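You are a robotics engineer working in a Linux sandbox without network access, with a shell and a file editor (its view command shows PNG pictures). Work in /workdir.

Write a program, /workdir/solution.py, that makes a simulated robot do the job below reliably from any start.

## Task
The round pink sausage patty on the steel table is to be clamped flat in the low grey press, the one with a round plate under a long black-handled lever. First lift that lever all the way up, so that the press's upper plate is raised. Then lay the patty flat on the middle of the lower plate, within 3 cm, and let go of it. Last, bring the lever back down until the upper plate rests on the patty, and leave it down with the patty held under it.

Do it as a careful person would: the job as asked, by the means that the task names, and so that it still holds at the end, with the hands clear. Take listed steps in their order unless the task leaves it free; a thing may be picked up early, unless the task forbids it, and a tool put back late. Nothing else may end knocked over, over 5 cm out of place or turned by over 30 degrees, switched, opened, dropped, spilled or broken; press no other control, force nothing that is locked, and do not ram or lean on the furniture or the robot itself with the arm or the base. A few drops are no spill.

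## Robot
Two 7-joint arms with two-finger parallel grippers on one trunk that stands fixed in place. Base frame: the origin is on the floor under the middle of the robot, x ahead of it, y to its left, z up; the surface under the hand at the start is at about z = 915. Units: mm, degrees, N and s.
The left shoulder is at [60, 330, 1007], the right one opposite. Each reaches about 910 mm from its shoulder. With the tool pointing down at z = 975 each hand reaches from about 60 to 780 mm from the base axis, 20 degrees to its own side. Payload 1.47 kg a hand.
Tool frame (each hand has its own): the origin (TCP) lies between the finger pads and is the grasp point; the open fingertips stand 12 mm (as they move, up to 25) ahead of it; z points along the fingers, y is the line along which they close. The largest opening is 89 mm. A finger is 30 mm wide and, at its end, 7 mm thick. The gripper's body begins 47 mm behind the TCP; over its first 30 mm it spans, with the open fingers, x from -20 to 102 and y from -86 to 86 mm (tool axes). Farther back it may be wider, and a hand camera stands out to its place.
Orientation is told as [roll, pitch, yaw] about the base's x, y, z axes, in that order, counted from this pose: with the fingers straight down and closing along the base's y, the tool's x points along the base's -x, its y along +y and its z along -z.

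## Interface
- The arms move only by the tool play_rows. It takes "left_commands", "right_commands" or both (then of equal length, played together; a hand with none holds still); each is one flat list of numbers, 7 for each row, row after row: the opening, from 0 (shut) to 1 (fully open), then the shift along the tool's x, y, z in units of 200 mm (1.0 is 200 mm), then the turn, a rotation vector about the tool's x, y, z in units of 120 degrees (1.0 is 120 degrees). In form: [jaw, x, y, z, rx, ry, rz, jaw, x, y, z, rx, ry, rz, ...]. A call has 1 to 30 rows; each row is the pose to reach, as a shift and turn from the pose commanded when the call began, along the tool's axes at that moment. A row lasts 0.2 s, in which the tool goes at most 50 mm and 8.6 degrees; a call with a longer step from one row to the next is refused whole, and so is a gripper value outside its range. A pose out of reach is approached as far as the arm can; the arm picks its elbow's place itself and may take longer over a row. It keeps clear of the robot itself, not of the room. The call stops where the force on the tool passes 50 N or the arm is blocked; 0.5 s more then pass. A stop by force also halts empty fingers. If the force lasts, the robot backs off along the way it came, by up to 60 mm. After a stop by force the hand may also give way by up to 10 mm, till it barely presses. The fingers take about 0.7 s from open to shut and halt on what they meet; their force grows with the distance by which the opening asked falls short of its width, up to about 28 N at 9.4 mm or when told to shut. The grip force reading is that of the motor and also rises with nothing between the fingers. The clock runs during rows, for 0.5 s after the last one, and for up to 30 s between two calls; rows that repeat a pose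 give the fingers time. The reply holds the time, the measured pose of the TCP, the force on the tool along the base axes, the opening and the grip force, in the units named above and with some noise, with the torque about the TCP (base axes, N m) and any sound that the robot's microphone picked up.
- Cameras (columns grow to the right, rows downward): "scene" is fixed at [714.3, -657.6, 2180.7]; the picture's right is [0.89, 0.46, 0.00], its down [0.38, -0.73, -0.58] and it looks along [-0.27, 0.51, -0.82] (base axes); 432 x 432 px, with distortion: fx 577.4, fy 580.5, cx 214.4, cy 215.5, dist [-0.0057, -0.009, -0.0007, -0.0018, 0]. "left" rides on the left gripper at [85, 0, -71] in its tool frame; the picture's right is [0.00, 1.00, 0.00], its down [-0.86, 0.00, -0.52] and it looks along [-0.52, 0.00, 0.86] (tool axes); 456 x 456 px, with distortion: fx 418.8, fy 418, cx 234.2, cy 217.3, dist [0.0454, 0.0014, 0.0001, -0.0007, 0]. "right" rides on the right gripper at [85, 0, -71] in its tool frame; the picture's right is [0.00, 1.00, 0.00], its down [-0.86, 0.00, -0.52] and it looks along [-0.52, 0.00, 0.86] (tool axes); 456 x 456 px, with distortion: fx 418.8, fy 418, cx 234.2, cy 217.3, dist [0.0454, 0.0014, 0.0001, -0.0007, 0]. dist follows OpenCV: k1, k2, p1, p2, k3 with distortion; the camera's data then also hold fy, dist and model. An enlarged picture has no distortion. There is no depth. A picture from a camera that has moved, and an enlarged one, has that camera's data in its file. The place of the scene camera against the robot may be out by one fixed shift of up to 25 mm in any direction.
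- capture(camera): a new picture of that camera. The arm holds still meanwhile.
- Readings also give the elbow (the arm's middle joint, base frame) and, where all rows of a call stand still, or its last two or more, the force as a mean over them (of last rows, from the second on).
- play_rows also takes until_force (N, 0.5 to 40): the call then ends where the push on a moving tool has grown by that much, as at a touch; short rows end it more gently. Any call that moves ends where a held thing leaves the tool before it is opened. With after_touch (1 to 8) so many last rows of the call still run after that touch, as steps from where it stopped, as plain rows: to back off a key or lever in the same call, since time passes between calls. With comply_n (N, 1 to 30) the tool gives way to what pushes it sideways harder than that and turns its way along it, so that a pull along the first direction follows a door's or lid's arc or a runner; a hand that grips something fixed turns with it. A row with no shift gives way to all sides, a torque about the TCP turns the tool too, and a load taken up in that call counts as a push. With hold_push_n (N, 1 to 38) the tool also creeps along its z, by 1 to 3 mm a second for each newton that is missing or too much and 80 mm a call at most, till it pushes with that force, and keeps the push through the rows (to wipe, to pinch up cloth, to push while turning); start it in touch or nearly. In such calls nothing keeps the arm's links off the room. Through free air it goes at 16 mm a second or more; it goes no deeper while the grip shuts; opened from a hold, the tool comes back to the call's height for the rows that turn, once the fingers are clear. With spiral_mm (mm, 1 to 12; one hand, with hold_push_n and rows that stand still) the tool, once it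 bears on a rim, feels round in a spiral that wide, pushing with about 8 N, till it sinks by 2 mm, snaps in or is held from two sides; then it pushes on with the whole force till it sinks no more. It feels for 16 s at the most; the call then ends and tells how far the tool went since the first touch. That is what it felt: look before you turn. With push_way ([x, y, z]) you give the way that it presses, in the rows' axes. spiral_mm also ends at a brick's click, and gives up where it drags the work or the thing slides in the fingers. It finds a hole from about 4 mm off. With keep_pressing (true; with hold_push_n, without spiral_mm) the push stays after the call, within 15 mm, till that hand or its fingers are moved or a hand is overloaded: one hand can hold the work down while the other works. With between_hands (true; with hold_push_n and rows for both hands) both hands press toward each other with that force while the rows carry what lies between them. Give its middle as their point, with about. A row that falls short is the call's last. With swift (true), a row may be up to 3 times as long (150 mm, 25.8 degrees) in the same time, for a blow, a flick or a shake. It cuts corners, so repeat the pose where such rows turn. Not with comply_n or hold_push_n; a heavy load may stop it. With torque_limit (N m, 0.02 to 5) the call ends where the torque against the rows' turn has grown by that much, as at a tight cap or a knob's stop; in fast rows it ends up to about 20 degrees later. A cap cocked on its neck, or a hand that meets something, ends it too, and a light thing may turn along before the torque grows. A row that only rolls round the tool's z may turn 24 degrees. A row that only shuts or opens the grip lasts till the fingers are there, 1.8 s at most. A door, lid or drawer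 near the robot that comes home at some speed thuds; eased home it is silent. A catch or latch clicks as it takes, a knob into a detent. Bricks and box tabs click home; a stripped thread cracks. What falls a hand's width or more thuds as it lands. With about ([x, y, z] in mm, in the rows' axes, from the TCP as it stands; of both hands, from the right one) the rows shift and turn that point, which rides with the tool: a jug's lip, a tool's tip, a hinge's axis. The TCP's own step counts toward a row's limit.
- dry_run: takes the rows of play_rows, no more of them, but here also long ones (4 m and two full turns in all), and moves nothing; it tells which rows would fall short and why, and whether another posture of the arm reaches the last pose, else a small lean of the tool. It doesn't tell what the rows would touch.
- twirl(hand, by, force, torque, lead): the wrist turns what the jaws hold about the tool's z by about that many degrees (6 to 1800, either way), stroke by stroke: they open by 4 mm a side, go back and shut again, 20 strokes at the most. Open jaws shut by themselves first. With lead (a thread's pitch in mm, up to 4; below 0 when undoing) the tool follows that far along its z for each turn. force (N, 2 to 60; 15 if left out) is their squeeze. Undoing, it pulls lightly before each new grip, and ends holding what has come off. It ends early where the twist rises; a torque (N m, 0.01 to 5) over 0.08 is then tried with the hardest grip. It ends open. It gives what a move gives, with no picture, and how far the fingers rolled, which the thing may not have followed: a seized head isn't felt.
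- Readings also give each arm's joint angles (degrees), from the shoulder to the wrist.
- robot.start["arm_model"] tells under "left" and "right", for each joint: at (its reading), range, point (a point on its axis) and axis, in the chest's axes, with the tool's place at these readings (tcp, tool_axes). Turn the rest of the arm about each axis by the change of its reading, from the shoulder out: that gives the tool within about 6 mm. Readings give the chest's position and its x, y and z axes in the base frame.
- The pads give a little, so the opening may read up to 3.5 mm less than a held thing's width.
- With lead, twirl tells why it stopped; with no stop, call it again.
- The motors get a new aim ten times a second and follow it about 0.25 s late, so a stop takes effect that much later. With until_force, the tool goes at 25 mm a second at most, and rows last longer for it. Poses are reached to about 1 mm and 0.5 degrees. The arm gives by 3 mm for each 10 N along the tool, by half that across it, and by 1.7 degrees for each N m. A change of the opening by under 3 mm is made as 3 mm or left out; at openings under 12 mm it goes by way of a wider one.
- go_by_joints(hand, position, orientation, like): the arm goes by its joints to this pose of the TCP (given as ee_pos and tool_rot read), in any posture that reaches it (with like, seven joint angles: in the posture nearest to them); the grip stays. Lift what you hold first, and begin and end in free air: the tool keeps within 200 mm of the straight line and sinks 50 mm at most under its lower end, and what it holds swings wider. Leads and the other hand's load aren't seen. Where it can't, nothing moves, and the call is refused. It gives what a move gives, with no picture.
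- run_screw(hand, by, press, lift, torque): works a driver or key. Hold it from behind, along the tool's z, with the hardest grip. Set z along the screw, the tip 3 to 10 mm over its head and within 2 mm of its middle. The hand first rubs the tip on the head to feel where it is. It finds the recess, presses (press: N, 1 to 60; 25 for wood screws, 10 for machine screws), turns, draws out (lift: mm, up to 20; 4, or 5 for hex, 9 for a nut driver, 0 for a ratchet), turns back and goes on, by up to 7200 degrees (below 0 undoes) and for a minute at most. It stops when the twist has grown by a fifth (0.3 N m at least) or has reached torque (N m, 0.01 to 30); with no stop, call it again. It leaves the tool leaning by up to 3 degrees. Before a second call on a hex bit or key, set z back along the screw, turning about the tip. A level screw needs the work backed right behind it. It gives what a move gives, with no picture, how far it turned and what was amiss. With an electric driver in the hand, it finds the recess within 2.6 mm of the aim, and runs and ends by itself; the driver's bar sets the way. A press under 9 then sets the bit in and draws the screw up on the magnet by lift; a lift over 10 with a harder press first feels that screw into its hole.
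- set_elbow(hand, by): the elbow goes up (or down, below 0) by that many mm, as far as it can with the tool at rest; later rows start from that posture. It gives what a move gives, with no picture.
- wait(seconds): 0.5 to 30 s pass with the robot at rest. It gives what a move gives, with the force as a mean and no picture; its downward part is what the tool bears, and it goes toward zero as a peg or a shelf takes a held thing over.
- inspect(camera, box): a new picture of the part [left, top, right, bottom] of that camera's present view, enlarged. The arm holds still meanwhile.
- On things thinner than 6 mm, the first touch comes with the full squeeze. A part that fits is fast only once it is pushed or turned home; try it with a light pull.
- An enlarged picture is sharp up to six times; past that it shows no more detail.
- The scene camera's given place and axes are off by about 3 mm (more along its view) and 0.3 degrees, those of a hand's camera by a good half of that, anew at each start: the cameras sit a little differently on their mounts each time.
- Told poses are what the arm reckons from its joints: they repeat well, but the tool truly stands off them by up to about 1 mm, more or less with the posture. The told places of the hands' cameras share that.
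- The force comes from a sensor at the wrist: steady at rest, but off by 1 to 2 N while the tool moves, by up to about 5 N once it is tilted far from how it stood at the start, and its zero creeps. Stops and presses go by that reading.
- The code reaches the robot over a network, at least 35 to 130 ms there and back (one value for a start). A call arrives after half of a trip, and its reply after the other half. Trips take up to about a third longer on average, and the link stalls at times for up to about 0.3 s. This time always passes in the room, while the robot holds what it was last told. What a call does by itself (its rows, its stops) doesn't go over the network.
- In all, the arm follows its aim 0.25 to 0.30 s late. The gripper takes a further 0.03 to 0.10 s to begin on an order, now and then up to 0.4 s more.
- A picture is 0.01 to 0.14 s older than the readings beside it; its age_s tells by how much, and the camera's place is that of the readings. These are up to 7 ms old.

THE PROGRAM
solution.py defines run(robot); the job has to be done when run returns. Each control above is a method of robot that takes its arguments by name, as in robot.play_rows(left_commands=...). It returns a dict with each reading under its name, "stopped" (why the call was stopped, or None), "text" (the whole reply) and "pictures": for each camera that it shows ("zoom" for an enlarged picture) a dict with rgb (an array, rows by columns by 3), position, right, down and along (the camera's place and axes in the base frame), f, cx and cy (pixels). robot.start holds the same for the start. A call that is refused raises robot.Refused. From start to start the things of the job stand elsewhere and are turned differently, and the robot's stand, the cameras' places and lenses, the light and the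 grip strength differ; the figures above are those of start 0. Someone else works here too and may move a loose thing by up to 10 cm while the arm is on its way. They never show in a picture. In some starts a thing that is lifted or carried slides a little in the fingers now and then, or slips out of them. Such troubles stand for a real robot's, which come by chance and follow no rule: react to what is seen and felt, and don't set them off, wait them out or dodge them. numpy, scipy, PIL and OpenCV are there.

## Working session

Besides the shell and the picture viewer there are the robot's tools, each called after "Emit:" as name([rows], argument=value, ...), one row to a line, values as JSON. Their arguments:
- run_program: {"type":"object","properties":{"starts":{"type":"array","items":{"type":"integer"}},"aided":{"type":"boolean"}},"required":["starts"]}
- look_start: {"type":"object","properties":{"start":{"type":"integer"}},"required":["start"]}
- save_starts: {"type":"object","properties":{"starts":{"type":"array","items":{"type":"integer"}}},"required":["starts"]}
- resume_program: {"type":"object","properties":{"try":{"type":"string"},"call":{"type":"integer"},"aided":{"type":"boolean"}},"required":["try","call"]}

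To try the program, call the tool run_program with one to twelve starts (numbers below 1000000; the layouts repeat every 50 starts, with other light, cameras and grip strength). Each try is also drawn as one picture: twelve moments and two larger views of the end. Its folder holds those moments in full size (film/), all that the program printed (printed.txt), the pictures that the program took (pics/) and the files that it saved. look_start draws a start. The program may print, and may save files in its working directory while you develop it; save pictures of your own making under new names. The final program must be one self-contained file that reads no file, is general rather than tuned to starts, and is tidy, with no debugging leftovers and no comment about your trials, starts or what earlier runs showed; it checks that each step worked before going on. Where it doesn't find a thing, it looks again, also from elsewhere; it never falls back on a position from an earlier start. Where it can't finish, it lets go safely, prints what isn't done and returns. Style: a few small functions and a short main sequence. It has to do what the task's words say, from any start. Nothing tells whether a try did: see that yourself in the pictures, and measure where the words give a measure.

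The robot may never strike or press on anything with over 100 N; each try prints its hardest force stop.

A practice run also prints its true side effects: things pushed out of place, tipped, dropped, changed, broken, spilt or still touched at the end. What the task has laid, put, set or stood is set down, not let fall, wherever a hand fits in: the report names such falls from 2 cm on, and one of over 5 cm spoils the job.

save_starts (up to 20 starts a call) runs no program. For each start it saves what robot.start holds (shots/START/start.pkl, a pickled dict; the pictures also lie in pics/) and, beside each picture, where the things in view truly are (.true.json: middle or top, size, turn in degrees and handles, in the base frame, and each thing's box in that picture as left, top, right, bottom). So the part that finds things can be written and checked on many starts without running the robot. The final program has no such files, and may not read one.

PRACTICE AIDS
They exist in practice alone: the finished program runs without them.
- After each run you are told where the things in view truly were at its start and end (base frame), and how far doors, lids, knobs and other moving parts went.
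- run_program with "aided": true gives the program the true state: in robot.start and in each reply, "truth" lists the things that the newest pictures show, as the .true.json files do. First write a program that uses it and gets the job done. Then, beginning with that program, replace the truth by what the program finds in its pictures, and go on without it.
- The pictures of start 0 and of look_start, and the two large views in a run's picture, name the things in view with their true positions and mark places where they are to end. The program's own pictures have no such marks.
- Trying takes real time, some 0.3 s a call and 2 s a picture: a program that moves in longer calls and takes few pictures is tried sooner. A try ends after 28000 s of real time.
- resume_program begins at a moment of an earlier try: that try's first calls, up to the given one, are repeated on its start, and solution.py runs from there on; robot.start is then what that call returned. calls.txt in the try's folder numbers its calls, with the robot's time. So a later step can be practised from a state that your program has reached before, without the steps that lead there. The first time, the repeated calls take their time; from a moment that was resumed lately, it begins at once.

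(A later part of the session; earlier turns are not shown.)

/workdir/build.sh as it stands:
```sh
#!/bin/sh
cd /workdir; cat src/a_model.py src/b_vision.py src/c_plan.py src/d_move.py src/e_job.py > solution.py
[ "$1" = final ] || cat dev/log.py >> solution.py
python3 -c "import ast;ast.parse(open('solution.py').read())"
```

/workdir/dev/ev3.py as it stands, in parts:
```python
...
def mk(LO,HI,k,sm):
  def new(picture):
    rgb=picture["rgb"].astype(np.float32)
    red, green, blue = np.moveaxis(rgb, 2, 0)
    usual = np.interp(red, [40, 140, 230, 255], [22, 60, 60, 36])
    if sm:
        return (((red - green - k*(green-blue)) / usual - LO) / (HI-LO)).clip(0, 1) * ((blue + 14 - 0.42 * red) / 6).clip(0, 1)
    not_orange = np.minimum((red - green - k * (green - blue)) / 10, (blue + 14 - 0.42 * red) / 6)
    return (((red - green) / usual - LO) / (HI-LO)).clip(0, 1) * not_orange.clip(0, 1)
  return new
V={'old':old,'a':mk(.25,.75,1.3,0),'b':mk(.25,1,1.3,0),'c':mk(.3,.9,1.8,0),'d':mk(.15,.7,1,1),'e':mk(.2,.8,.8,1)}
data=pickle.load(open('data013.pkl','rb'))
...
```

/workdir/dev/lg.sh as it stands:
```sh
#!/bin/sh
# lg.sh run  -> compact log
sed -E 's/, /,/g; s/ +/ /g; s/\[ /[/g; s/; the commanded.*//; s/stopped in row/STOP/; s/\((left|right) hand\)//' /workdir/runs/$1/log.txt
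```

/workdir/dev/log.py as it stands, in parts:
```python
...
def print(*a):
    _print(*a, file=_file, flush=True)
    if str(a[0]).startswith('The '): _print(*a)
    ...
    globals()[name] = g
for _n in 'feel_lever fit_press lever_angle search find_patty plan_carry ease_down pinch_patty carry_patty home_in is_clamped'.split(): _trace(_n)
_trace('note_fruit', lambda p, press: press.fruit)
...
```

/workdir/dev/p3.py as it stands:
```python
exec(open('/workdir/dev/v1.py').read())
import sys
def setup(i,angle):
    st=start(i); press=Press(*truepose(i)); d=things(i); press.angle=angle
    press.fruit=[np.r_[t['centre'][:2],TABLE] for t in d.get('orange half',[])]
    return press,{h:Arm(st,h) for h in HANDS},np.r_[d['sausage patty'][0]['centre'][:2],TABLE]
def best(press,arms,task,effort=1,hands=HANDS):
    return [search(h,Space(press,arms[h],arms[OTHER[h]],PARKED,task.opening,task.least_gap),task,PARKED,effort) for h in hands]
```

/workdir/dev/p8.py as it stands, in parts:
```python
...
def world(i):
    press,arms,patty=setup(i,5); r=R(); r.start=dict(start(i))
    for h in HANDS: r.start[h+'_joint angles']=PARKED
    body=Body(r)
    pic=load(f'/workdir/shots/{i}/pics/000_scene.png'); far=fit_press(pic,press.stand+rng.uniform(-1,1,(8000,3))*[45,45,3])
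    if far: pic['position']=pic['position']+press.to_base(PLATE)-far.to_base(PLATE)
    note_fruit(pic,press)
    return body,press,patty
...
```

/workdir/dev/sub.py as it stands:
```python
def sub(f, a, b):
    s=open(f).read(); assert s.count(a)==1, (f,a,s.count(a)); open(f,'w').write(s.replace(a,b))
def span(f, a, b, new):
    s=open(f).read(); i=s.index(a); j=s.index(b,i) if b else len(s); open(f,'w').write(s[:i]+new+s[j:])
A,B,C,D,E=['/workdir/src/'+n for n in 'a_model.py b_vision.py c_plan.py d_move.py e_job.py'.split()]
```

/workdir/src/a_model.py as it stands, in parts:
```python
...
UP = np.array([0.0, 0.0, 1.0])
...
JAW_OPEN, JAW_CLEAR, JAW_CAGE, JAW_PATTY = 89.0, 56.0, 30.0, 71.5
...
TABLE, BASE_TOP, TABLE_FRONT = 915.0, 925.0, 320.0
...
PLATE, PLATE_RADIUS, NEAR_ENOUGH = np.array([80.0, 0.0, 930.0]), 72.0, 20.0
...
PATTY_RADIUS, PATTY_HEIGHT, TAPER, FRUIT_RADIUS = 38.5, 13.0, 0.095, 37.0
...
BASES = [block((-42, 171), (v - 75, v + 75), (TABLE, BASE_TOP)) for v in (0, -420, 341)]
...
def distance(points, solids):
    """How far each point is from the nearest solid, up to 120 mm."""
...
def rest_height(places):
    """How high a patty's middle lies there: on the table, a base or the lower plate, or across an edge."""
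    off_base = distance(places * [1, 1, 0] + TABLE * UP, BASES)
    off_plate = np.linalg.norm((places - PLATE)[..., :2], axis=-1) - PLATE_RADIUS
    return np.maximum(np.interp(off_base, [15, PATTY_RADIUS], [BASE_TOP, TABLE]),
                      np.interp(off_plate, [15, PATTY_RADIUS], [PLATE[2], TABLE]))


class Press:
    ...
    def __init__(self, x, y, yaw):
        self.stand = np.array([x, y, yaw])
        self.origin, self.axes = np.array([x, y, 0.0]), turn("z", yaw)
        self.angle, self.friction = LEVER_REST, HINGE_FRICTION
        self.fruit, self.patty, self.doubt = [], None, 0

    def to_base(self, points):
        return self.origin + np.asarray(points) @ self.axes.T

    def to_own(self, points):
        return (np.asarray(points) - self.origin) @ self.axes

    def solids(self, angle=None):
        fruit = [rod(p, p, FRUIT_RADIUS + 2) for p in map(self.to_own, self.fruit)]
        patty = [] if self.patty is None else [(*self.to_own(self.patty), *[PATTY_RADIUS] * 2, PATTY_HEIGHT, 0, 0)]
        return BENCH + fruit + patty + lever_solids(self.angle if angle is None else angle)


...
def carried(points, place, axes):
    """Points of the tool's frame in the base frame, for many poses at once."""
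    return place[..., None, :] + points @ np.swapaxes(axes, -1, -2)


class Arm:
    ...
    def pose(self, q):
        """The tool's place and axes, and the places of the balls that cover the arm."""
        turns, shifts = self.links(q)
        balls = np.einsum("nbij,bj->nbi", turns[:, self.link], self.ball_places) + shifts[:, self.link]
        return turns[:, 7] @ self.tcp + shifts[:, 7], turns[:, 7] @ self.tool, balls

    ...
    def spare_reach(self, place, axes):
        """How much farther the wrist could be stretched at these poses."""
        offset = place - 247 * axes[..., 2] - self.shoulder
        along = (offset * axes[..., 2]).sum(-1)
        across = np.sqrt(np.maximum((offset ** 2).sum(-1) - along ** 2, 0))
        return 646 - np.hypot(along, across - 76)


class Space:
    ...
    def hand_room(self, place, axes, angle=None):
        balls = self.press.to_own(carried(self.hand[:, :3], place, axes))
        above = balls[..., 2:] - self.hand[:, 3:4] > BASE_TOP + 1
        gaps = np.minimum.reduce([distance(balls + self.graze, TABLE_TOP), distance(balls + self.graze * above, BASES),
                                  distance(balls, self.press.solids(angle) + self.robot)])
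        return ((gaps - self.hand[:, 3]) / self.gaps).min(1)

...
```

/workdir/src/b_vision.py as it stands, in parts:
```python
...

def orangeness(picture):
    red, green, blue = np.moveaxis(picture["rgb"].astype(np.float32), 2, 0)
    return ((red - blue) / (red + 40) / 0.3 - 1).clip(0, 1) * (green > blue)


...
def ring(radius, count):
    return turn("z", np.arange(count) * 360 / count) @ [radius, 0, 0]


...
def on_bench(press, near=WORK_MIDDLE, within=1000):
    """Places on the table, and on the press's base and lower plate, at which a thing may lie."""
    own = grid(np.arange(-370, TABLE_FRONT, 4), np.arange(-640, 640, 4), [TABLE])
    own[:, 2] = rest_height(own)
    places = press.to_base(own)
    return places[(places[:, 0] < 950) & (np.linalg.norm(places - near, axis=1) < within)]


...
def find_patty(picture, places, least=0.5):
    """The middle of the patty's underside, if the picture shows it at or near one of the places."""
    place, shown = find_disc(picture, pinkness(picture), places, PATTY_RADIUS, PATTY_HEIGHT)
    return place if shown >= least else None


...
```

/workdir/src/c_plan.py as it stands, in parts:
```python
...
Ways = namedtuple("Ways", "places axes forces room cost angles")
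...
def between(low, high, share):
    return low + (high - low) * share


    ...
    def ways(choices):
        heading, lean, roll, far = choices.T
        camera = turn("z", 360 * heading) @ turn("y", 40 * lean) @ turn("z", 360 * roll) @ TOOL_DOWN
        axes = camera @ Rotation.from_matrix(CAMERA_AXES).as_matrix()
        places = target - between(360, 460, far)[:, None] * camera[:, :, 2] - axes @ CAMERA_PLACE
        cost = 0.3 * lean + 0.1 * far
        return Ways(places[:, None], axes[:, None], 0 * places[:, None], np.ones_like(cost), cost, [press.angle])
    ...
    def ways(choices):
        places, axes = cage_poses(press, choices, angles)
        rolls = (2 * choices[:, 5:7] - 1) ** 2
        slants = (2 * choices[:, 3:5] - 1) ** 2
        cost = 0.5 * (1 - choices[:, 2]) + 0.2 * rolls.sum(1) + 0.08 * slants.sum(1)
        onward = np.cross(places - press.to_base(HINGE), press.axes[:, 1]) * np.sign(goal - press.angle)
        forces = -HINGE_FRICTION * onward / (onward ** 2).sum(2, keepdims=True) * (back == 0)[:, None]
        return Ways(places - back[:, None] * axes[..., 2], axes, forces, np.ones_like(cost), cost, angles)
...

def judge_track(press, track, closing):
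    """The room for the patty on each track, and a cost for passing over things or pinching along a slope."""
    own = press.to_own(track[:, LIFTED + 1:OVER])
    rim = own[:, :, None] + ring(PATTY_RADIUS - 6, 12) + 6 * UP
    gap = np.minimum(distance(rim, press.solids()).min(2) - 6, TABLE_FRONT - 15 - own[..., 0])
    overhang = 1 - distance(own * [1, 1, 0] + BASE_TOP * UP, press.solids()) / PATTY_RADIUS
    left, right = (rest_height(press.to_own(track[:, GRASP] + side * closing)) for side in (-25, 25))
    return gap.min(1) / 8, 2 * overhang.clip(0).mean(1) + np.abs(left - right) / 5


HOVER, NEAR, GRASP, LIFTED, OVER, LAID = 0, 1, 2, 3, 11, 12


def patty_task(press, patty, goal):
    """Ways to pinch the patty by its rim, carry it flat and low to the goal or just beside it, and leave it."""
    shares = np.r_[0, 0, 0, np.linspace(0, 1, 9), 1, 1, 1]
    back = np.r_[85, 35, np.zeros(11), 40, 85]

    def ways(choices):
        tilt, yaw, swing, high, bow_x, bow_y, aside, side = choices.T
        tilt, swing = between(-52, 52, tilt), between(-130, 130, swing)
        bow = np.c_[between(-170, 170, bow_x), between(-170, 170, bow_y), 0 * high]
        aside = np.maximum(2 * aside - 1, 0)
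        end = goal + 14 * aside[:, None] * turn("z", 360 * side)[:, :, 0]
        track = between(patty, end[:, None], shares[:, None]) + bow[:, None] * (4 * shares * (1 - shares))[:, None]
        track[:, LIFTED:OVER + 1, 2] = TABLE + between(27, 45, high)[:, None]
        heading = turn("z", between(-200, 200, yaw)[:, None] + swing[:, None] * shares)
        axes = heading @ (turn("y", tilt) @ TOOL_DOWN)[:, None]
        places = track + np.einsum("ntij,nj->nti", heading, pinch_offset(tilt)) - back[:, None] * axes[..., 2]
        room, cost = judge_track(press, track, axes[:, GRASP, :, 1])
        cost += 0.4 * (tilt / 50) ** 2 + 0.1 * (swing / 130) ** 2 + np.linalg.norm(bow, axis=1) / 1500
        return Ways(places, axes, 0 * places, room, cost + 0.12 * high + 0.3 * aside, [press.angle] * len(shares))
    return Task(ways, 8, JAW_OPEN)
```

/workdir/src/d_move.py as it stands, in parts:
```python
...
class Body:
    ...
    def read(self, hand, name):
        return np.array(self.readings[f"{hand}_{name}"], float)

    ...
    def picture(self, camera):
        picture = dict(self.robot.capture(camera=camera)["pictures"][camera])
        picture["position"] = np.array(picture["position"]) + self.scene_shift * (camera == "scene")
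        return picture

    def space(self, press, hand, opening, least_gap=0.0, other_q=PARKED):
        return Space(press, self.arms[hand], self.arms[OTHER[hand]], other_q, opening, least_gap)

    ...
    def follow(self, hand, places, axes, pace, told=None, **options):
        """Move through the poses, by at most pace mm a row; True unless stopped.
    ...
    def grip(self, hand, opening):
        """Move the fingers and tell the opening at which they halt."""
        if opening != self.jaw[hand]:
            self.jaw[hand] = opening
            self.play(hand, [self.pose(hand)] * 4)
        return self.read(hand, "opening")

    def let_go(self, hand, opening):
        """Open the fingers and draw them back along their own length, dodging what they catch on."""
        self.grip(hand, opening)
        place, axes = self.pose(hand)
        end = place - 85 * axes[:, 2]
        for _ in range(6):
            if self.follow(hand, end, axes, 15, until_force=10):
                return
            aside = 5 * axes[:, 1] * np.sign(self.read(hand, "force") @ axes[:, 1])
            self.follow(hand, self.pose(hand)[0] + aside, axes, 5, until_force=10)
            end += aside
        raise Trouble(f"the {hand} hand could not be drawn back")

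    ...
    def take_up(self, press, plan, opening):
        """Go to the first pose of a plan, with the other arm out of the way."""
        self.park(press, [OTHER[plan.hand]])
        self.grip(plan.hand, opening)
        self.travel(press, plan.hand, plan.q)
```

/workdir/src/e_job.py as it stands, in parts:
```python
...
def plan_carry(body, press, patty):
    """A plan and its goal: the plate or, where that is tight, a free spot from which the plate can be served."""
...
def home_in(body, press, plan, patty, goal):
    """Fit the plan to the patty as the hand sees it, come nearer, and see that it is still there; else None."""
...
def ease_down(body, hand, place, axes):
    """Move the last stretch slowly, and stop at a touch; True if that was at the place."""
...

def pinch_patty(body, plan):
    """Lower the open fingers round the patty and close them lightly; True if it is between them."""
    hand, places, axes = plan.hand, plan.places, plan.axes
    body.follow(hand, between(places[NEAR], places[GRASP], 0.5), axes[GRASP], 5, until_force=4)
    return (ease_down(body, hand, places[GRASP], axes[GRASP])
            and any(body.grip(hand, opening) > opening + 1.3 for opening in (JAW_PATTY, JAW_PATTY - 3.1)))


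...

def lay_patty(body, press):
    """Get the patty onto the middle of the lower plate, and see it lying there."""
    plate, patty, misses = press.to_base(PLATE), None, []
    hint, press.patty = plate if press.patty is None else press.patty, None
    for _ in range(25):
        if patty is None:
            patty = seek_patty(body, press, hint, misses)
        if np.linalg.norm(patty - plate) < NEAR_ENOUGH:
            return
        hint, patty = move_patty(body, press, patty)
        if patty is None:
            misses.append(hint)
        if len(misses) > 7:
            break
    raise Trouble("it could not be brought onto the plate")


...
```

```bash
cd /workdir/dev && python3 - <<'E'
from sub import *
span(B,'    not_orange = np.minimum','def orangeness','''    usual = np.interp(red, [40, 140, 230, 255], [22, 60, 60, 36])
    pink = (red - green - 0.8 * (green - blue)) / usual
    not_brown = (blue + 14 - 0.42 * red) / 6
    return ((pink - 0.2) / 0.6).clip(0, 1) * not_brown.clip(0, 1)


''')
sub(A,'self.fruit, self.patty, self.doubt = [], None, 0','self.fruit, self.patty, self.vain_pinches, self.doubt = [], None, [], 0')
span(C,'def judge_track','def patty_task','''HOVER, NEAR, GRASP, LIFTED, OVER, LAID = 0, 1, 2, 3, 11, 12


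def judge_track(press, track):
    """The room for the patty on each track, and a cost for passing over things that it could slip onto."""
    own = press.to_own(track[:, LIFTED + 1:OVER])
    rim = own[:, :, None] + ring(PATTY_RADIUS - 6, 12) + 6 * UP
    gap = np.minimum(distance(rim, press.solids()).min(2) - 6, TABLE_FRONT - 15 - own[..., 0])
    overhang = 1 - distance(own * [1, 1, 0] + BASE_TOP * UP, press.solids()) / PATTY_RADIUS
    return gap.min(1) / 8, 2 * overhang.clip(0).mean(1)


def pinch_cost(press, patty, closing):
    """A cost for closing the fingers along a slope, or along a line on which they have come up empty."""
    left, right = (rest_height(press.to_own(patty + side * closing)) for side in (-25, 25))
    repeats = sum(np.abs(closing @ line) > 0.97 for place, line in press.vain_pinches
                  if np.linalg.norm(place - patty) < 12)
    return np.abs(left - right) / 5 + 3 * repeats


''')
sub(C,'''        room, cost = judge_track(press, track, axes[:, GRASP, :, 1])
        cost += 0.4 * (tilt / 50) ** 2 + 0.1 * (swing / 130) ** 2 + np.linalg.norm(bow, axis=1) / 1500
        return Ways(places, axes, 0 * places, room, cost + 0.12 * high + 0.3 * aside, [press.angle] * len(shares))
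''','''        room, cost = judge_track(press, track)
        cost += pinch_cost(press, patty, axes[:, GRASP, :, 1]) + 0.12 * high + 0.3 * aside
        cost += 0.4 * (tilt / 50) ** 2 + 0.1 * (swing / 130) ** 2 + np.linalg.norm(bow, axis=1) / 1500
        return Ways(places, axes, 0 * places, room, cost, [press.angle] * len(shares))
''')
sub(D,'''    def let_go(''','''    def holds(self, hand):
        return self.read(hand, "opening") > self.jaw[hand] + 0.7

    def let_go(''')
span(E,'def pinch_patty','def lay_patty','''def lift_patty(body, plan):
    """Lower the open fingers round the patty, close them lightly and lift; True if it came along."""
    hand, places, axes = plan.hand, plan.places, plan.axes
    body.follow(hand, between(places[NEAR], places[GRASP], 0.5), axes[GRASP], 5, until_force=4)
    return (ease_down(body, hand, places[GRASP], axes[GRASP])
            and any(body.grip(hand, opening) > opening + 1.3 for opening in (JAW_PATTY, JAW_PATTY - 3.1))
            and body.follow(hand, places[LIFTED], axes[LIFTED], 8) and body.holds(hand))


def carry_patty(body, plan, goal):
    """Carry the held patty over the goal and lower it; if the way is barred, lower it where it is."""
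    hand, places, axes = plan.hand, plan.places, plan.axes
    if body.follow(hand, places[LIFTED + 1:OVER + 1], axes[LIFTED + 1:OVER + 1], 20):
        end = places[LAID] - 2 * UP
    else:
        end = np.r_[body.pose(hand)[0][:2], places[LAID, 2] - goal[2] + TABLE]
    if body.holds(hand):
        ease_down(body, hand, end, body.pose(hand)[1])


def move_patty(body, press, patty):
    """Take the patty toward the plate once. Gives where it was looked for afterwards, and where it showed."""
    plan, goal = plan_carry(body, press, patty)
    if plan is None:
        return patty, None
    hand = plan.hand
    body.take_up(press, plan, JAW_OPEN)
    plan = home_in(body, press, plan, patty, goal)
    if plan is not None:
        if lift_patty(body, plan):
            carry_patty(body, plan, goal)
        else:
            press.vain_pinches.append((patty, plan.axes[GRASP, :, 1]))
        patty = np.r_[body.pose(hand)[0][:2], TABLE]
        body.let_go(hand, JAW_OPEN)
    return patty, find_patty(body.picture(hand), on_bench(press, patty, 200))


''')
sub('log.py','pinch_patty','lift_patty')
E
cd ..; ./build.sh
```

```text
(no output)
```

Emit:
run_program(starts=[7,30,57,41,73,10,11,12])

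```text
start 7: the program ran to its end; ended at 531 s after 210 calls; force stops 0; side effects: none; picture: runs/016_start7/film.png
truly, at the start (base frame, mm): tortilla press lever middle [770.0, 58.0, 978.0], turned to 95.0 degrees (shut 0.0, open 102.0); sausage patty middle [507.0, -333.0, 921.0], turned 130.0 degrees; tortilla press plate top [686.0, 62.0, 930.0], turned 88.0 degrees; citrus press lever middle [558.0, -353.0, 1294.0], turned to -0.0 degrees (shut 0.0, open 110.0); can of tomato soup middle [352.0, 381.0, 971.0], turned 85.0 degrees; can opener head middle [667.0, 403.0, 1147.0], slid to 0.0 (shut 0.0, open 85.0); can opener crank middle [673.0, 457.0, 1274.0], turned to 0.0 degrees (shut 0.0, open 360.0); dough ball middle [358.0, -124.0, 939.0], turned 88.0 degrees; can of tomato soup middle [354.0, 477.0, 971.0], turned 88.0 degrees; dough ball middle [365.0, 36.0, 939.0], turned 88.0 degrees; dough ball middle [361.0, -44.0, 939.0], turned 88.0 degrees; small cookie sheet middle [361.0, -44.0, 927.0], turned 88.0 degrees
truly, at the end (base frame, mm): tortilla press lever middle [770.0, 58.0, 982.0], turned to 93.7 degrees (shut 0.0, open 102.0); sausage patty middle [507.0, -333.0, 921.0], turned 130.0 degrees; tortilla press plate top [686.0, 62.0, 930.0], turned 88.0 degrees
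truly, parts that move: tortilla press lever turns from 0 (shut) to 102 (open) degrees: 95 at the start, 93.7 to 95 on the way, 93.7 at the end; citrus press lever turns from 0 (shut) to 110 (open) degrees: -0 at the start, -0 to -0 on the way, -0 at the end; can opener head slides from 0 (shut) to 85 (open) mm: 0 at the start, 0 to 0 on the way, 0 at the end; can opener crank turns from 0 (shut) to 360 (open) degrees: 0 at the start, 0 to 0 on the way, 0 at the end
The patty is not clamped in the press: the lever stands at about 8 degrees, not at 100

start 30: the program ran to its end; ended at 371 s after 189 calls; force stops 0; side effects: none; picture: runs/016_start30/film.png
truly, at the start (base frame, mm): tortilla press lever middle [735.0, 227.0, 978.0], turned to 95.0 degrees (shut 0.0, open 102.0); sausage patty middle [436.0, -147.0, 921.0], turned 104.0 degrees; tortilla press plate top [652.0, 218.0, 930.0], turned 96.0 degrees; citrus press lever middle [587.0, -211.0, 1294.0], turned to -0.0 degrees (shut 0.0, open 110.0); blender plug middle [314.0, -522.0, 990.0], turned 96.0 degrees; blender cord middle [371.0, -546.0, 928.0]; blender middle [517.0, -581.0, 990.0], turned 96.0 degrees; dough ball middle [355.0, -15.0, 939.0], turned 96.0 degrees; dough ball middle [338.0, 144.0, 939.0], turned 96.0 degrees
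truly, at the end (base frame, mm): tortilla press lever middle [736.0, 227.0, 966.0], turned to 99.2 degrees (shut 0.0, open 102.0); sausage patty middle [653.0, 215.0, 937.0], turned 155.0 degrees; tortilla press plate top [652.0, 218.0, 930.0], turned 96.0 degrees
truly, parts that move: tortilla press lever turns from 0 (shut) to 102 (open) degrees: 95 at the start, -0 to 100.2 on the way, 99.2 at the end; citrus press lever turns from 0 (shut) to 110 (open) degrees: -0 at the start, -0 to -0 on the way, -0 at the end; can opener head slides from 0 (shut) to 85 (open) mm: 0 at the start, 0 to 0 on the way, 0 at the end; rolling pin drawer slides from 0 (shut) to 338 (open) mm: 0 at the start, 0 to 0 on the way, 0 at the end

start 57: the program ran to its end; ended at 276 s after 124 calls; force stops 0; side effects: none; picture: runs/016_start57/film.png
truly, at the start (base frame, mm): tortilla press lever middle [770.0, 58.0, 978.0], turned to 95.0 degrees (shut 0.0, open 102.0); sausage patty middle [507.0, -333.0, 921.0], turned 130.0 degrees; tortilla press plate top [686.0, 62.0, 930.0], turned 88.0 degrees; citrus press lever middle [558.0, -353.0, 1294.0], turned to -0.0 degrees (shut 0.0, open 110.0); can of tomato soup middle [352.0, 380.0, 971.0], turned 86.0 degrees; can of tomato soup middle [354.0, 477.0, 971.0], turned 88.0 degrees; can opener head middle [667.0, 403.0, 1147.0], slid to 0.0 (shut 0.0, open 85.0); dough ball middle [358.0, -124.0, 939.0], turned 88.0 degrees; can opener crank middle [673.0, 457.0, 1274.0], turned to 0.0 degrees (shut 0.0, open 360.0); blender plug middle [241.0, -620.0, 990.0], turned 88.0 degrees; blender jug middle [434.0, -683.0, 1168.0], turned 88.0 degrees; blender lid middle [432.0, -708.0, 1277.0], turned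 88.0 degrees; dough ball middle [361.0, -44.0, 939.0], turned 88.0 degrees; dough ball middle [365.0, 36.0, 939.0], turned 88.0 degrees; small cookie sheet middle [361.0, -44.0, 927.0], turned 88.0 degrees; blender cord middle [294.0, -651.0, 928.0]
truly, at the end (base frame, mm): tortilla press lever middle [771.0, 58.0, 965.0], turned to 99.3 degrees (shut 0.0, open 102.0); sausage patty middle [694.0, 50.0, 936.0], turned -113.0 degrees; tortilla press plate top [686.0, 62.0, 930.0], turned 88.0 degrees
truly, parts that move: tortilla press lever turns from 0 (shut) to 102 (open) degrees: 95 at the start, -0 to 100 on the way, 99.3 at the end; citrus press lever turns from 0 (shut) to 110 (open) degrees: -0 at the start, -0 to -0 on the way, -0 at the end; can opener head slides from 0 (shut) to 85 (open) mm: 0 at the start, 0 to 0 on the way, 0 at the end; can opener crank turns from 0 (shut) to 360 (open) degrees: 0 at the start, 0 to 0 on the way, 0 at the end; blender speed dial turns from 0 (shut) to 120 (open) degrees: 0 at the start, 0 to 0 on the way, 0 at the end

start 41: the program ran to its end; ended at 1549 s after 510 calls; force stops 0; side effects: none; picture: runs/016_start41/film.png
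truly, at the start (base frame, mm): tortilla press lever middle [432.0, -126.0, 978.0], turned to 95.0 degrees (shut 0.0, open 102.0); sausage patty middle [685.0, 220.0, 921.0], turned -154.0 degrees; tortilla press plate top [516.0, -128.0, 930.0], turned -91.0 degrees; juice glass middle [390.0, 465.0, 958.0], turned -91.0 degrees; citrus press lever middle [636.0, 289.0, 1294.0], turned to -0.0 degrees (shut 0.0, open 110.0); orange half middle [496.0, 145.0, 933.0], turned -91.0 degrees; strawberry middle [454.0, 632.0, 947.0], turned -91.0 degrees; orange half middle [518.0, 59.0, 933.0], turned -91.0 degrees
truly, at the end (base frame, mm): tortilla press lever middle [626.0, -131.0, 1124.0], turned to -0.0 degrees (shut 0.0, open 102.0); sausage patty middle [683.0, 226.0, 921.0], turned -154.0 degrees; tortilla press plate top [516.0, -128.0, 930.0], turned -91.0 degrees; orange half middle [496.0, 145.0, 933.0], turned -91.0 degrees; dough ball middle [841.0, 64.0, 939.0], turned -91.0 degrees; citrus press lever middle [636.0, 289.0, 1294.0], turned to -0.0 degrees (shut 0.0, open 110.0); orange half middle [518.0, 59.0, 933.0], turned -91.0 degrees; dough ball middle [839.0, -16.0, 939.0], turned -91.0 degrees; small cookie sheet middle [839.0, -16.0, 927.0], turned -91.0 degrees; dough ball middle [837.0, -96.0, 939.0], turned -91.0 degrees; juice glass middle [390.0, 465.0, 958.0], turned -91.0 degrees
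truly, parts that move: tortilla press lever turns from 0 (shut) to 102 (open) degrees: 95 at the start, -0 to 95 on the way, -0 at the end; citrus press lever turns from 0 (shut) to 110 (open) degrees: -0 at the start, -0 to -0 on the way, -0 at the end; can opener head slides from 0 (shut) to 85 (open) mm: 0 at the start, 0 to 0 on the way, 0 at the end; rolling pin drawer slides from 0 (shut) to 338 (open) mm: 0 at the start, 0 to 0 on the way, 0 at the end; scoop drawer slides from 0 (shut) to 338 (open) mm: 0 at the start, 0 to 0 on the way, 0 at the end
The patty is not clamped in the press: it could not be brought onto the plate

start 73: the program ran to its end; ended at 429 s after 214 calls; force stops 0; side effects: none; picture: runs/016_start73/film.png
truly, at the start (base frame, mm): tortilla press lever middle [750.0, 225.0, 978.0], turned to 95.0 degrees (shut 0.0, open 102.0); sausage patty middle [507.0, -190.0, 921.0], turned 40.0 degrees; tortilla press plate top [667.0, 219.0, 930.0], turned 94.0 degrees; citrus press lever middle [584.0, -207.0, 1294.0], turned to -0.0 degrees (shut 0.0, open 110.0); blender plug middle [298.0, -506.0, 990.0], turned 94.0 degrees; blender jug middle [496.0, -548.0, 1168.0], turned 94.0 degrees; blender lid middle [497.0, -573.0, 1277.0], turned 94.0 degrees; blender cord middle [354.0, -532.0, 928.0]; blender middle [497.0, -573.0, 990.0], turned 94.0 degrees; dough ball middle [360.0, -1.0, 939.0], turned 94.0 degrees
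truly, at the end (base frame, mm): tortilla press lever middle [751.0, 225.0, 966.0], turned to 99.3 degrees (shut 0.0, open 102.0); sausage patty middle [669.0, 217.0, 936.0], turned 31.0 degrees; tortilla press plate top [667.0, 219.0, 930.0], turned 94.0 degrees
truly, parts that move: tortilla press lever turns from 0 (shut) to 102 (open) degrees: 95 at the start, -0 to 100.2 on the way, 99.3 at the end; citrus press lever turns from 0 (shut) to 110 (open) degrees: -0 at the start, -0 to -0 on the way, -0 at the end; can opener head slides from 0 (shut) to 85 (open) mm: 0 at the start, 0 to 0 on the way, 0 at the end; can opener crank turns from 0 (shut) to 360 (open) degrees: 0 at the start, 0 to 0 on the way, 0 at the end; rolling pin drawer slides from 0 (shut) to 338 (open) mm: 0 at the start, 0 to 0 on the way, 0 at the end; scoop drawer slides from 0 (shut) to 338 (open) mm: 0 at the start, 0 to 0 on the way, 0 at the end

start 10: the program ran to its end; ended at 209 s after 117 calls; force stops 0; side effects: none; picture: runs/016_start10/film.png
truly, at the start (base frame, mm): tortilla press lever middle [432.0, -97.0, 978.0], turned to 95.0 degrees (shut 0.0, open 102.0); sausage patty middle [592.0, 141.0, 921.0], turned -122.0 degrees; tortilla press plate top [515.0, -105.0, 930.0], turned -96.0 degrees; can opener head middle [516.0, -447.0, 1147.0], slid to 0.0 (shut 0.0, open 85.0); can opener crank middle [506.0, -500.0, 1274.0], turned to 0.0 degrees (shut 0.0, open 360.0); orange half middle [362.0, 184.0, 933.0], turned -96.0 degrees; juice glass middle [434.0, 496.0, 958.0], turned -96.0 degrees; citrus press lever middle [666.0, 302.0, 1294.0], turned to -0.0 degrees (shut 0.0, open 110.0); orange half middle [377.0, 96.0, 933.0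], turned -96.0 degrees
truly, at the end (base frame, mm): tortilla press lever middle [431.0, -97.0, 966.0], turned to 99.2 degrees (shut 0.0, open 102.0); sausage patty middle [518.0, -104.0, 936.0], turned -128.0 degrees; tortilla press plate top [515.0, -105.0, 930.0], turned -96.0 degrees
truly, parts that move: tortilla press lever turns from 0 (shut) to 102 (open) degrees: 95 at the start, -0 to 100 on the way, 99.2 at the end; can opener head slides from 0 (shut) to 85 (open) mm: 0 at the start, 0 to 0 on the way, 0 at the end; can opener crank turns from 0 (shut) to 360 (open) degrees: 0 at the start, 0 to 0 on the way, 0 at the end; citrus press lever turns from 0 (shut) to 110 (open) degrees: -0 at the start, -0 to -0 on the way, -0 at the end; rolling pin drawer slides from 0 (shut) to 338 (open) mm: 0 at the start, 0 to 0 on the way, 0 at the end; scoop drawer slides from 0 (shut) to 338 (open) mm: 0 at the start, 0 to 0 on the way, 0 at the end

start 11: the program ran to its end; ended at 224 s after 127 calls; force stops 0; side effects: none; picture: runs/016_start11/film.png
truly, at the start (base frame, mm): tortilla press lever middle [441.0, -13.0, 978.0], turned to 95.0 degrees (shut 0.0, open 102.0); sausage patty middle [591.0, 245.0, 921.0], turned 48.0 degrees; tortilla press plate top [525.0, -12.0, 930.0], turned -89.0 degrees; can opener crank middle [563.0, -405.0, 1274.0], turned to 0.0 degrees (shut 0.0, open 360.0); can opener head middle [566.0, -351.0, 1147.0], slid to 0.0 (shut 0.0, open 85.0); orange half middle [313.0, 265.0, 933.0], turned -88.0 degrees; citrus press lever middle [627.0, 410.0, 1294.0], turned to -0.0 degrees (shut 0.0, open 110.0); orange half middle [341.0, 172.0, 933.0], turned -89.0 degrees; juice glass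 middle [373.0, 575.0, 958.0], turned -89.0 degrees
truly, at the end (base frame, mm): tortilla press lever middle [440.0, -13.0, 965.0], turned to 99.3 degrees (shut 0.0, open 102.0); sausage patty middle [524.0, -13.0, 936.0], turned 31.0 degrees; tortilla press plate top [525.0, -12.0, 930.0], turned -89.0 degrees
truly, parts that move: tortilla press lever turns from 0 (shut) to 102 (open) degrees: 95 at the start, -0 to 100.1 on the way, 99.3 at the end; can opener crank turns from 0 (shut) to 360 (open) degrees: 0 at the start, 0 to 0 on the way, 0 at the end; can opener head slides from 0 (shut) to 85 (open) mm: 0 at the start, 0 to 0 on the way, 0 at the end; citrus press lever turns from 0 (shut) to 110 (open) degrees: -0 at the start, -0 to -0 on the way, -0 at the end; rolling pin drawer slides from 0 (shut) to 338 (open) mm: 0 at the start, 0 to 0 on the way, 0 at the end

start 12: the program ran to its end; ended at 221 s after 117 calls; force stops 0; side effects: none; picture: runs/016_start12/film.png
truly, at the start (base frame, mm): tortilla press lever middle [408.0, -96.0, 978.0], turned to 95.0 degrees (shut 0.0, open 102.0); sausage patty middle [596.0, 217.0, 921.0], turned 107.0 degrees; tortilla press plate top [492.0, -93.0, 930.0], turned -88.0 degrees; citrus press lever middle [588.0, 331.0, 1294.0], turned to -0.0 degrees (shut 0.0, open 110.0); can opener head middle [538.0, -432.0, 1147.0], slid to 0.0 (shut 0.0, open 85.0); can opener crank middle [536.0, -486.0, 1274.0], turned to 0.0 degrees (shut 0.0, open 360.0); orange half middle [397.0, 177.0, 933.0], turned -88.0 degrees; juice glass middle [332.0, 492.0, 958.0], turned -88.0 degrees; orange half middle [424.0, 92.0, 933.0], turned -88.0 degrees
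truly, at the end (base frame, mm): tortilla press lever middle [408.0, -96.0, 966.0], turned to 99.2 degrees (shut 0.0, open 102.0); sausage patty middle [496.0, -90.0, 936.0], turned 48.0 degrees; tortilla press plate top [492.0, -93.0, 930.0], turned -88.0 degrees
truly, parts that move: tortilla press lever turns from 0 (shut) to 102 (open) degrees: 95 at the start, -0 to 100.1 on the way, 99.2 at the end; citrus press lever turns from 0 (shut) to 110 (open) degrees: -0 at the start, -0 to -0 on the way, -0 at the end; can opener head slides from 0 (shut) to 85 (open) mm: 0 at the start, 0 to 0 on the way, 0 at the end; can opener crank turns from 0 (shut) to 360 (open) degrees: 0 at the start, 0 to 0 on the way, 0 at the end; rolling pin drawer slides from 0 (shut) to 338 (open) mm: 0 at the start, 0 to 0 on the way, 0 at the end
```

```bash
cd /workdir; dev/lg.sh 016_start41 | grep -v -E "^>> (search|feel|note)" | grep -E "play|>>" | cut -c1-180 | sed -n 24,75p; dev/lg.sh 016_start7 | grep -v -E "^>> (search|note)" | grep -E "play|>>" | cut -c1-180 | sed -n 4,26p
```

```text
#41 play n3 74.5 l [679.9,-131.2,1287.0] [-111.4,-66.3,46.8] F [-6.6,-0.7,1.8] op 31.6 3.7 q [37 25 -8 73 118 37 88] 
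#42 play n3 75.7 l [681.6,-131.1,1286.6] [-109.8,-66.1,45.6] F [-8.6,-0.3,2.8] op 31.9 4.0 q [37 26 -8 72 117 37 89] 
#43 play n3 76.9 l [682.9,-132.6,1287.1] [-110.1,-65.8,46.0] F [-11.2,-0.1,2.3] op 32.5 5.7 q [37 26 -8 71 117 36 89] 
#44 play n3 78.6 l [684.5,-134.8,1288.0] [-108.9,-65.4,45.0] F [-14.9,-0.5,3.3] op 33.1 6.7 q [37 27 -8 70 116 36 91] 
#45 play n3 80.2 l [673.5,-128.0,1282.5] [-112.3,-67.5,47.9] F [0.0,0.4,1.0] op 30.4 0.0 q [36 23 -7 76 119 37 85] 
#46 play n3 81.6 l [673.5,-128.0,1282.4] [-112.3,-67.5,47.9] F [0.0,0.6,1.0] op 56.3 0.0 q [36 23 -7 76 119 37 85] 
#47 play n6 85.6 l [635.7,-53.5,1269.4] [-112.3,-67.5,47.9] F [0.2,0.2,1.0] op 56.3 0.0 q [32 9 -8 97 120 45 79] 
>> work_lever True angle 100.1 [1.8s]
>> lever_angle 101.0 [0.0s]
>> find_patty [688.9 223.5 915. ] [0.0s]
>> plan_carry (Plan left score 0.09 room 0.30 choice [38. 74. 14. 29. 60. 75. 6. 60.] q [39. 63. -84. 38. 55. 107. -90.],[517.2 -128.5 930. ]) [74.1s]
#56 play n3 126.5 l [80.9,329.8,1355.1] [-0.1,20.1,-180.0] F [0.3,0.0,0.3] op 88.7 0.0 q [0 -55 0 80 0 135 0] 
>> find_patty [685.8 217.5 916.1] [0.1s]
#64 play n5 139.7 l [686.3,207.8,973.3] [-0.3,-12.3,95.1] F [0.6,-0.2,0.7] op 88.7 0.1 q [49 62 -79 57 49 96 -94] 
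>> find_patty [684.1 213.8 916.1] [0.1s]
>> home_in Plan left score 0.09 room 0.30 choice [38. 74. 14. 29. 60. 75. 6. 60.] q [39. 63. -84. 38. 55. 107. -90.] [0.4s]
#66 play n4 141.3 l [686.3,210.4,956.4] [-0.3,-12.8,94.6] F [0.5,-0.1,0.1] op 88.7 0.1 q [50 64 -81 60 50 94 -96] 
#67 play n9 143.7 l [686.0,214.5,939.0] [0.2,-12.3,95.1] F [0.6,-0.1,0.5] op 88.7 0.1 q [51 64 -80 62 50 92 -96] 
>> ease_down True [0.0s]
#68 play n3 145.4 l [685.5,213.3,943.7] [0.5,-12.2,95.0] F [-2.1,-2.2,6.5] op 73.1 3.1 q [50 64 -80 61 50 93 -96] 
#69 play n4 147.6 l [686.8,215.2,964.7] [-0.3,-12.3,95.2] F [0.5,-0.1,-0.3] op 71.9 0.1 q [49 63 -80 59 49 94 -95] 
>> lift_patty False [0.0s]
#70 play n3 149.0 l [686.8,215.2,964.7] [-0.3,-12.3,95.2] F [0.6,-0.1,-0.2] op 88.7 0.0 q [49 63 -80 59 49 94 -95] 
#71 play n6 153.3 l [686.4,197.6,1046.3] [-0.1,-12.4,95.0] F [0.9,-0.2,0.2] op 88.7 0.1 q [30 59 -66 25 43 110 -84] 
>> find_patty [685.9 218.3 916.1] [0.1s]
>> plan_carry (Plan left score 0.09 room 0.55 choice [37. 72. 20. 61. 55. 74. 18. 85.] q [43. 62. -81. 44. 50. 104. -95.],[517.2 -128.5 930. ]) [24.1s]
>> find_patty [685.4 217.8 915. ] [0.1s]
#79 play n5 188.2 l [685.2,205.9,972.3] [-0.1,-14.1,90.0] F [0.6,-0.3,0.4] op 88.7 0.0 q [50 60 -76 59 44 93 -98] 
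>> find_patty [684.5 214. 916.1] [0.1s]
>> home_in Plan left score 0.09 room 0.55 choice [37. 72. 20. 61. 55. 74. 18. 85.] q [43. 62. -81. 44. 50. 104. -95.] [0.4s]
#81 play n4 189.9 l [685.5,211.3,954.8] [0.1,-13.6,90.0] F [0.4,0.1,0.6] op 88.7 0.0 q [51 62 -77 62 46 91 -99] 
#82 play n9 192.3 l [685.4,214.6,939.5] [0.2,-14.1,90.0] F [0.9,-1.1,1.4] op 88.7 0.5 q [52 62 -77 65 46 89 -99] 
>> ease_down True [0.0s]
#83 play n3 193.7 l [684.4,212.9,944.3] [0.8,-14.0,89.9] F [-4.4,-2.8,9.6] op 73.1 5.3 q [51 62 -76 63 45 90 -99] 
#84 play n4 195.1 l [685.9,216.1,970.5] [-0.5,-13.7,90.1] F [0.2,-0.3,0.2] op 70.8 0.1 q [51 60 -77 62 44 91 -99] 
>> lift_patty False [0.0s]
#85 play n3 196.7 l [686.1,216.4,970.5] [-1.0,-13.8,90.2] F [0.4,0.0,-0.1] op 88.7 0.1 q [52 60 -77 63 44 90 -99] 
#86 play n6 200.8 l [685.3,196.5,1053.2] [-1.0,-13.8,90.2] F [0.3,0.1,0.2] op 88.7 0.0 q [38 58 -74 36 44 106 -92] 
>> find_patty [685.6 218.1 916.1] [0.1s]
>> plan_carry (Plan left score 0.06 room 0.54 choice [36. 72. 20. 99. 13. 0. 31. 58.] q [43. 60. -78. 44. 46. 103. -94.],[517.2 -128.5 930. ]) [26.0s]
>> find_patty [685.3 216.5 916.1] [0.1s]
#92 play n5 235.2 l [685.1,204.5,973.5] [0.0,-14.1,89.8] F [1.1,0.3,0.1] op 88.7 0.0 q [50 59 -74 59 41 92 -96] 
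>> find_patty [684.5 214. 916.1] [0.1s]
>> home_in Plan left score 0.06 room 0.54 choice [36. 72. 20. 99. 13. 0. 31. 58.] q [43. 60. -78. 44. 46. 103. -94.] [0.4s]
#94 play n4 236.9 l [685.5,208.8,956.1] [0.1,-14.1,89.8] F [0.8,-0.3,0.3] op 88.7 0.0 q [51 59 -73 62 41 89 -97] 
#95 play n9 239.3 l [685.2,213.7,939.4] [0.1,-14.6,90.2] F [0.8,-0.5,0.1] op 88.7 0.1 q [52 61 -74 65 43 88 -98] 
>> ease_down True [0.0s]
#96 play n3 240.7 l [684.6,211.8,944.7] [0.1,-14.5,90.2] F [-2.7,-1.5,7.3] op 72.5 3.7 q [52 61 -74 64 43 88 -98] 
#97 play n3 242.1 l [683.9,211.8,945.3] [0.1,-14.5,90.2] F [-4.0,-1.9,8.7] op 70.5 5.0 q [52 60 -74 64 43 88 -98] 
#98 play n5 243.7 l [686.8,214.7,977.6] [-0.2,-14.6,89.8] F [0.7,0.0,0.2] op 68.4 0.1 q [49 58 -74 59 41 92 -98] 
>> lift_patty False [0.0s]
#99 play n3 245.1 l [686.7,214.8,977.7] [-0.2,-14.6,89.8] F [0.7,0.0,0.0] op 88.4 0.1 q [49 58 -74 59 41 92 -98] 
>> find_patty [508.8 -336.4 915. ] [0.1s]
#19 play n3 59.6 l [80.5,330.0,1355.5] [0.2,20.1,-179.9] F [0.4,0.6,-0.4] op 56.0 0.1 q [0 -55 0 80 0 135 0] 
#27 play n6 78.1 l [863.0,56.4,992.0] [77.6,33.4,-141.5] F [0.1,0.5,-0.2] op 56.0 0.1 q [-131 -78 102 68 156 61 -36] 
#28 play n3 79.7 l [863.1,56.8,991.8] [77.6,33.5,-141.5] F [0.2,0.7,-0.3] op 23.7 28.0 q [-131 -78 102 68 156 61 -36] 
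#29 play n3 81.2 l [863.3,56.8,992.9] [77.3,33.1,-141.7] F [-0.1,0.1,-0.4] op 30.4 0.0 q [-131 -78 102 68 156 61 -35] 
#30 play n3 83.4 l [859.1,67.5,1001.8] [77.8,37.6,-146.1] F [10.0,5.6,-22.0] op 33.9 11.5 q [-132 -78 101 69 156 68 -41] 
>> feel_lever (5.084511540029942,6074.079516619264) [0.0s]
#31 play n3 86.2 l [849.6,81.4,1012.6] [75.9,43.8,-151.9] F [1.0,3.2,0.7] op 30.1 1.0 q [-134 -77 100 71 155 75 -47] STOP 3 : the arm was blocked (hand on something outside)
>> feel_lever (7.079525678085068,-248.7391375635706) [0.0s]
#32 play n5 89.5 l [860.1,72.2,1004.5] [77.6,38.8,-146.8] F [2.6,1.7,-3.3] op 30.7 2.2 q [-133 -78 101 69 156 69 -42] STOP 5 : the arm was blocked (hand on something outside)
>> feel_lever (5.411906056077032,882.0554610240841) [0.0s]
#33 play n4 92.3 l [860.3,71.6,1004.5] [77.8,37.7,-146.0] F [2.4,2.1,-3.6] op 30.7 2.3 q [-133 -77 102 69 156 68 -41] STOP 4 : the arm was blocked (hand on something outside)
>> feel_lever (5.435786895114285,954.837010253039) [0.0s]
#34 play n4 94.6 l [859.8,69.3,1005.7] [77.9,38.3,-146.3] F [15.7,7.8,-22.1] op 34.9 12.4 q [-133 -77 102 69 156 68 -42] 
>> feel_lever (5.552480786897777,6408.980923595992) [0.0s]
#35 play n3 97.4 l [849.7,80.5,1011.3] [75.8,44.2,-152.5] F [2.2,3.3,-0.9] op 30.7 1.8 q [-134 -76 100 71 154 75 -48] STOP 3 : the arm was blocked (hand on something outside)
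>> feel_lever (6.873745015909999,224.23570634772074) [0.0s]
#36 play n5 99.5 l [860.9,59.1,998.5] [78.0,34.2,-142.8] F [1.8,5.2,-3.5] op 31.4 3.1 q [-131 -77 102 69 156 63 -37] 
#37 play n3 101.8 l [861.0,59.3,998.2] [77.9,34.1,-142.7] F [0.3,0.5,-0.3] op 55.7 0.2 q [-131 -77 102 69 156 63 -37] 
#38 play n6 105.9 l [801.9,113.2,1015.3] [78.0,34.1,-143.2] F [0.1,-0.1,-0.5] op 55.7 0.1 q [-122 -70 99 93 152 76 -42] 
>> work_lever False angle 6.9 [39.6s]
>> lever_angle 5.5 [0.0s]
#54 play n6 164.2 l [861.3,57.5,999.9] [78.7,34.8,-141.0] F [0.4,0.4,-0.4] op 55.7 0.0 q [-130 -77 103 69 156 61 -38] 
```

```bash
cd /workdir/dev && grep -m2 fit_press ../runs/016_start41/log.txt; cat > d41.py <<'E'
from p8 import *
body,press,patty=world(41); press.angle=100
patty=np.array([685.9,218.3,916.1]); print(press.to_own(patty))
t=patty_task(press,patty,press.to_base(PLATE)); sp=body.space(press,'left',JAW_OPEN)
w=t.ways(np.array([[37,72,20,61,55,74,18,85]])/100)
print(w.places[0,GRASP], sp.hand_room(w.places[:,GRASP],w.axes[:,GRASP]))
B=press.to_own(carried(sp.hand[:,:3],w.places[:,GRASP],w.axes[:,GRASP]))[0]
print(np.c_[B,sp.hand[:,3],distance(B,BASES)-sp.hand[:,3]][:14])
for tilt in np.linspace(0,1,14):
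  row=[]
  for yaw in np.linspace(0.05,0.95,25):
    w=t.ways(np.array([[tilt,yaw,.5,.5,.5,.5,0,0]])); 
    row.append(min(min(sp.hand_room(w.places[:,k],w.axes[:,k])[0] for k in range(3)), sp.arm.spare_reach(w.places[0,:3],w.axes[0,:3]).min()/20))
  print('%3.0f'%between(-52,52,tilt),' '.join('%4.1f'%r if r>0 else '   .' for r in row))
print('   ',' '.join('%4.0f'%between(-200,200,y) for y in np.linspace(0.05,0.95,25)))
E
python3 d41.py
```

```text
>> fit_press Press [ 569.5 -127.9  177.7] fruit []  [0.6s]
>> fit_press Press [ 597.1 -130.6  178.5] fruit []  [0.2s]
[ -81.9 -350.3  916.1]
[685.8 215.2 939.2] [0.4]
[[ -34.1 -360.2  934.4    4.5    4.9]
 [ -33.9 -349.5  931.9    4.5    2.4]
 [ -33.8 -338.8  929.3    4.5    3.1]
 [ -30.5 -353.9  945.8    8.5   12.3]
 [ -30.4 -350.6  959.4    8.5   25.9]
 [ -30.3 -339.3  942.3    8.5    9.7]
 [ -30.3 -336.   955.9    8.5   23.7]
 [-130.  -359.   934.4    4.5   84.1]
 [-129.9 -348.3  931.9    4.5   83.7]
 [-129.8 -337.6  929.3    4.5   83.7]
 [-133.5 -352.6  945.8    8.5   85.3]
 [-133.4 -349.3  959.4    8.5   89.2]
 [-133.3 -338.   942.3    8.5   84.7]
 [-133.3 -334.8  955.9    8.5   88.4]]
-52    .    .    .    .    .    .    .    .    .    .    .    .    .    .    .    .    .    .    .    .    .    .    .    .    .
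-44    .    .    .    .    .    .    .    .    .    .    .    .    .    .    .    .    .    .    .    .    .    .    .    .    .
-36    .    .    .    .    .    .    .    .    .    .    .    .    .    .    .    .    .    .    .    .    .    .    .    .    .
-28    .    .    .    .    .    .    .    .    .    .    .    .    .    .    .    .    .    .    .    .    .    .    .    .    .
-20    .    .    .    .    .    .    .    .    .    .    .    .    .    .    .    .    .    .  0.2    .    .    .    .    .    .
-12    .    .    .    .    .    .    .    .    .    .    .    .    .    .    .    .    .    .  0.6    .    .    .    .    .    .
 -4  0.2  0.3  0.2    .    .    .    .    .    .    .    .    .  0.1  0.4    .    .    .    .  0.0  0.1  0.6  0.4  0.3  0.2  0.2
  4  0.3  0.4    .    .    .    .  0.0  0.1    .    .    .    .  0.2  0.3  0.2    .    .    .    .    .  0.2    .    .  0.2  0.3
 12    .    .    .    .    .    .  0.6    .    .    .    .    .    .    .    .    .    .    .    .    .    .    .    .    .    .
 20    .    .    .    .    .    .  0.2    .    .    .    .    .    .    .    .    .    .    .    .    .    .    .    .    .    .
 28    .    .    .    .    .    .    .    .    .    .    .    .    .    .    .    .    .    .    .    .    .    .    .    .    .
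 36    .    .    .    .    .    .    .    .    .    .    .    .    .    .    .    .    .    .    .    .    .    .    .    .    .
 44    .    .    .    .    .    .    .    .    .    .    .    .    .    .    .    .    .    .    .    .    .    .    .    .    .
 52    .    .    .    .    .    .    .    .    .    .    .    .    .    .    .    .    .    .    .    .    .    .    .    .    .
    -180 -165 -150 -135 -120 -105  -90  -75  -60  -45  -30  -15   -0   15   30   45   60   75   90  105  120  135  150  165  180
```

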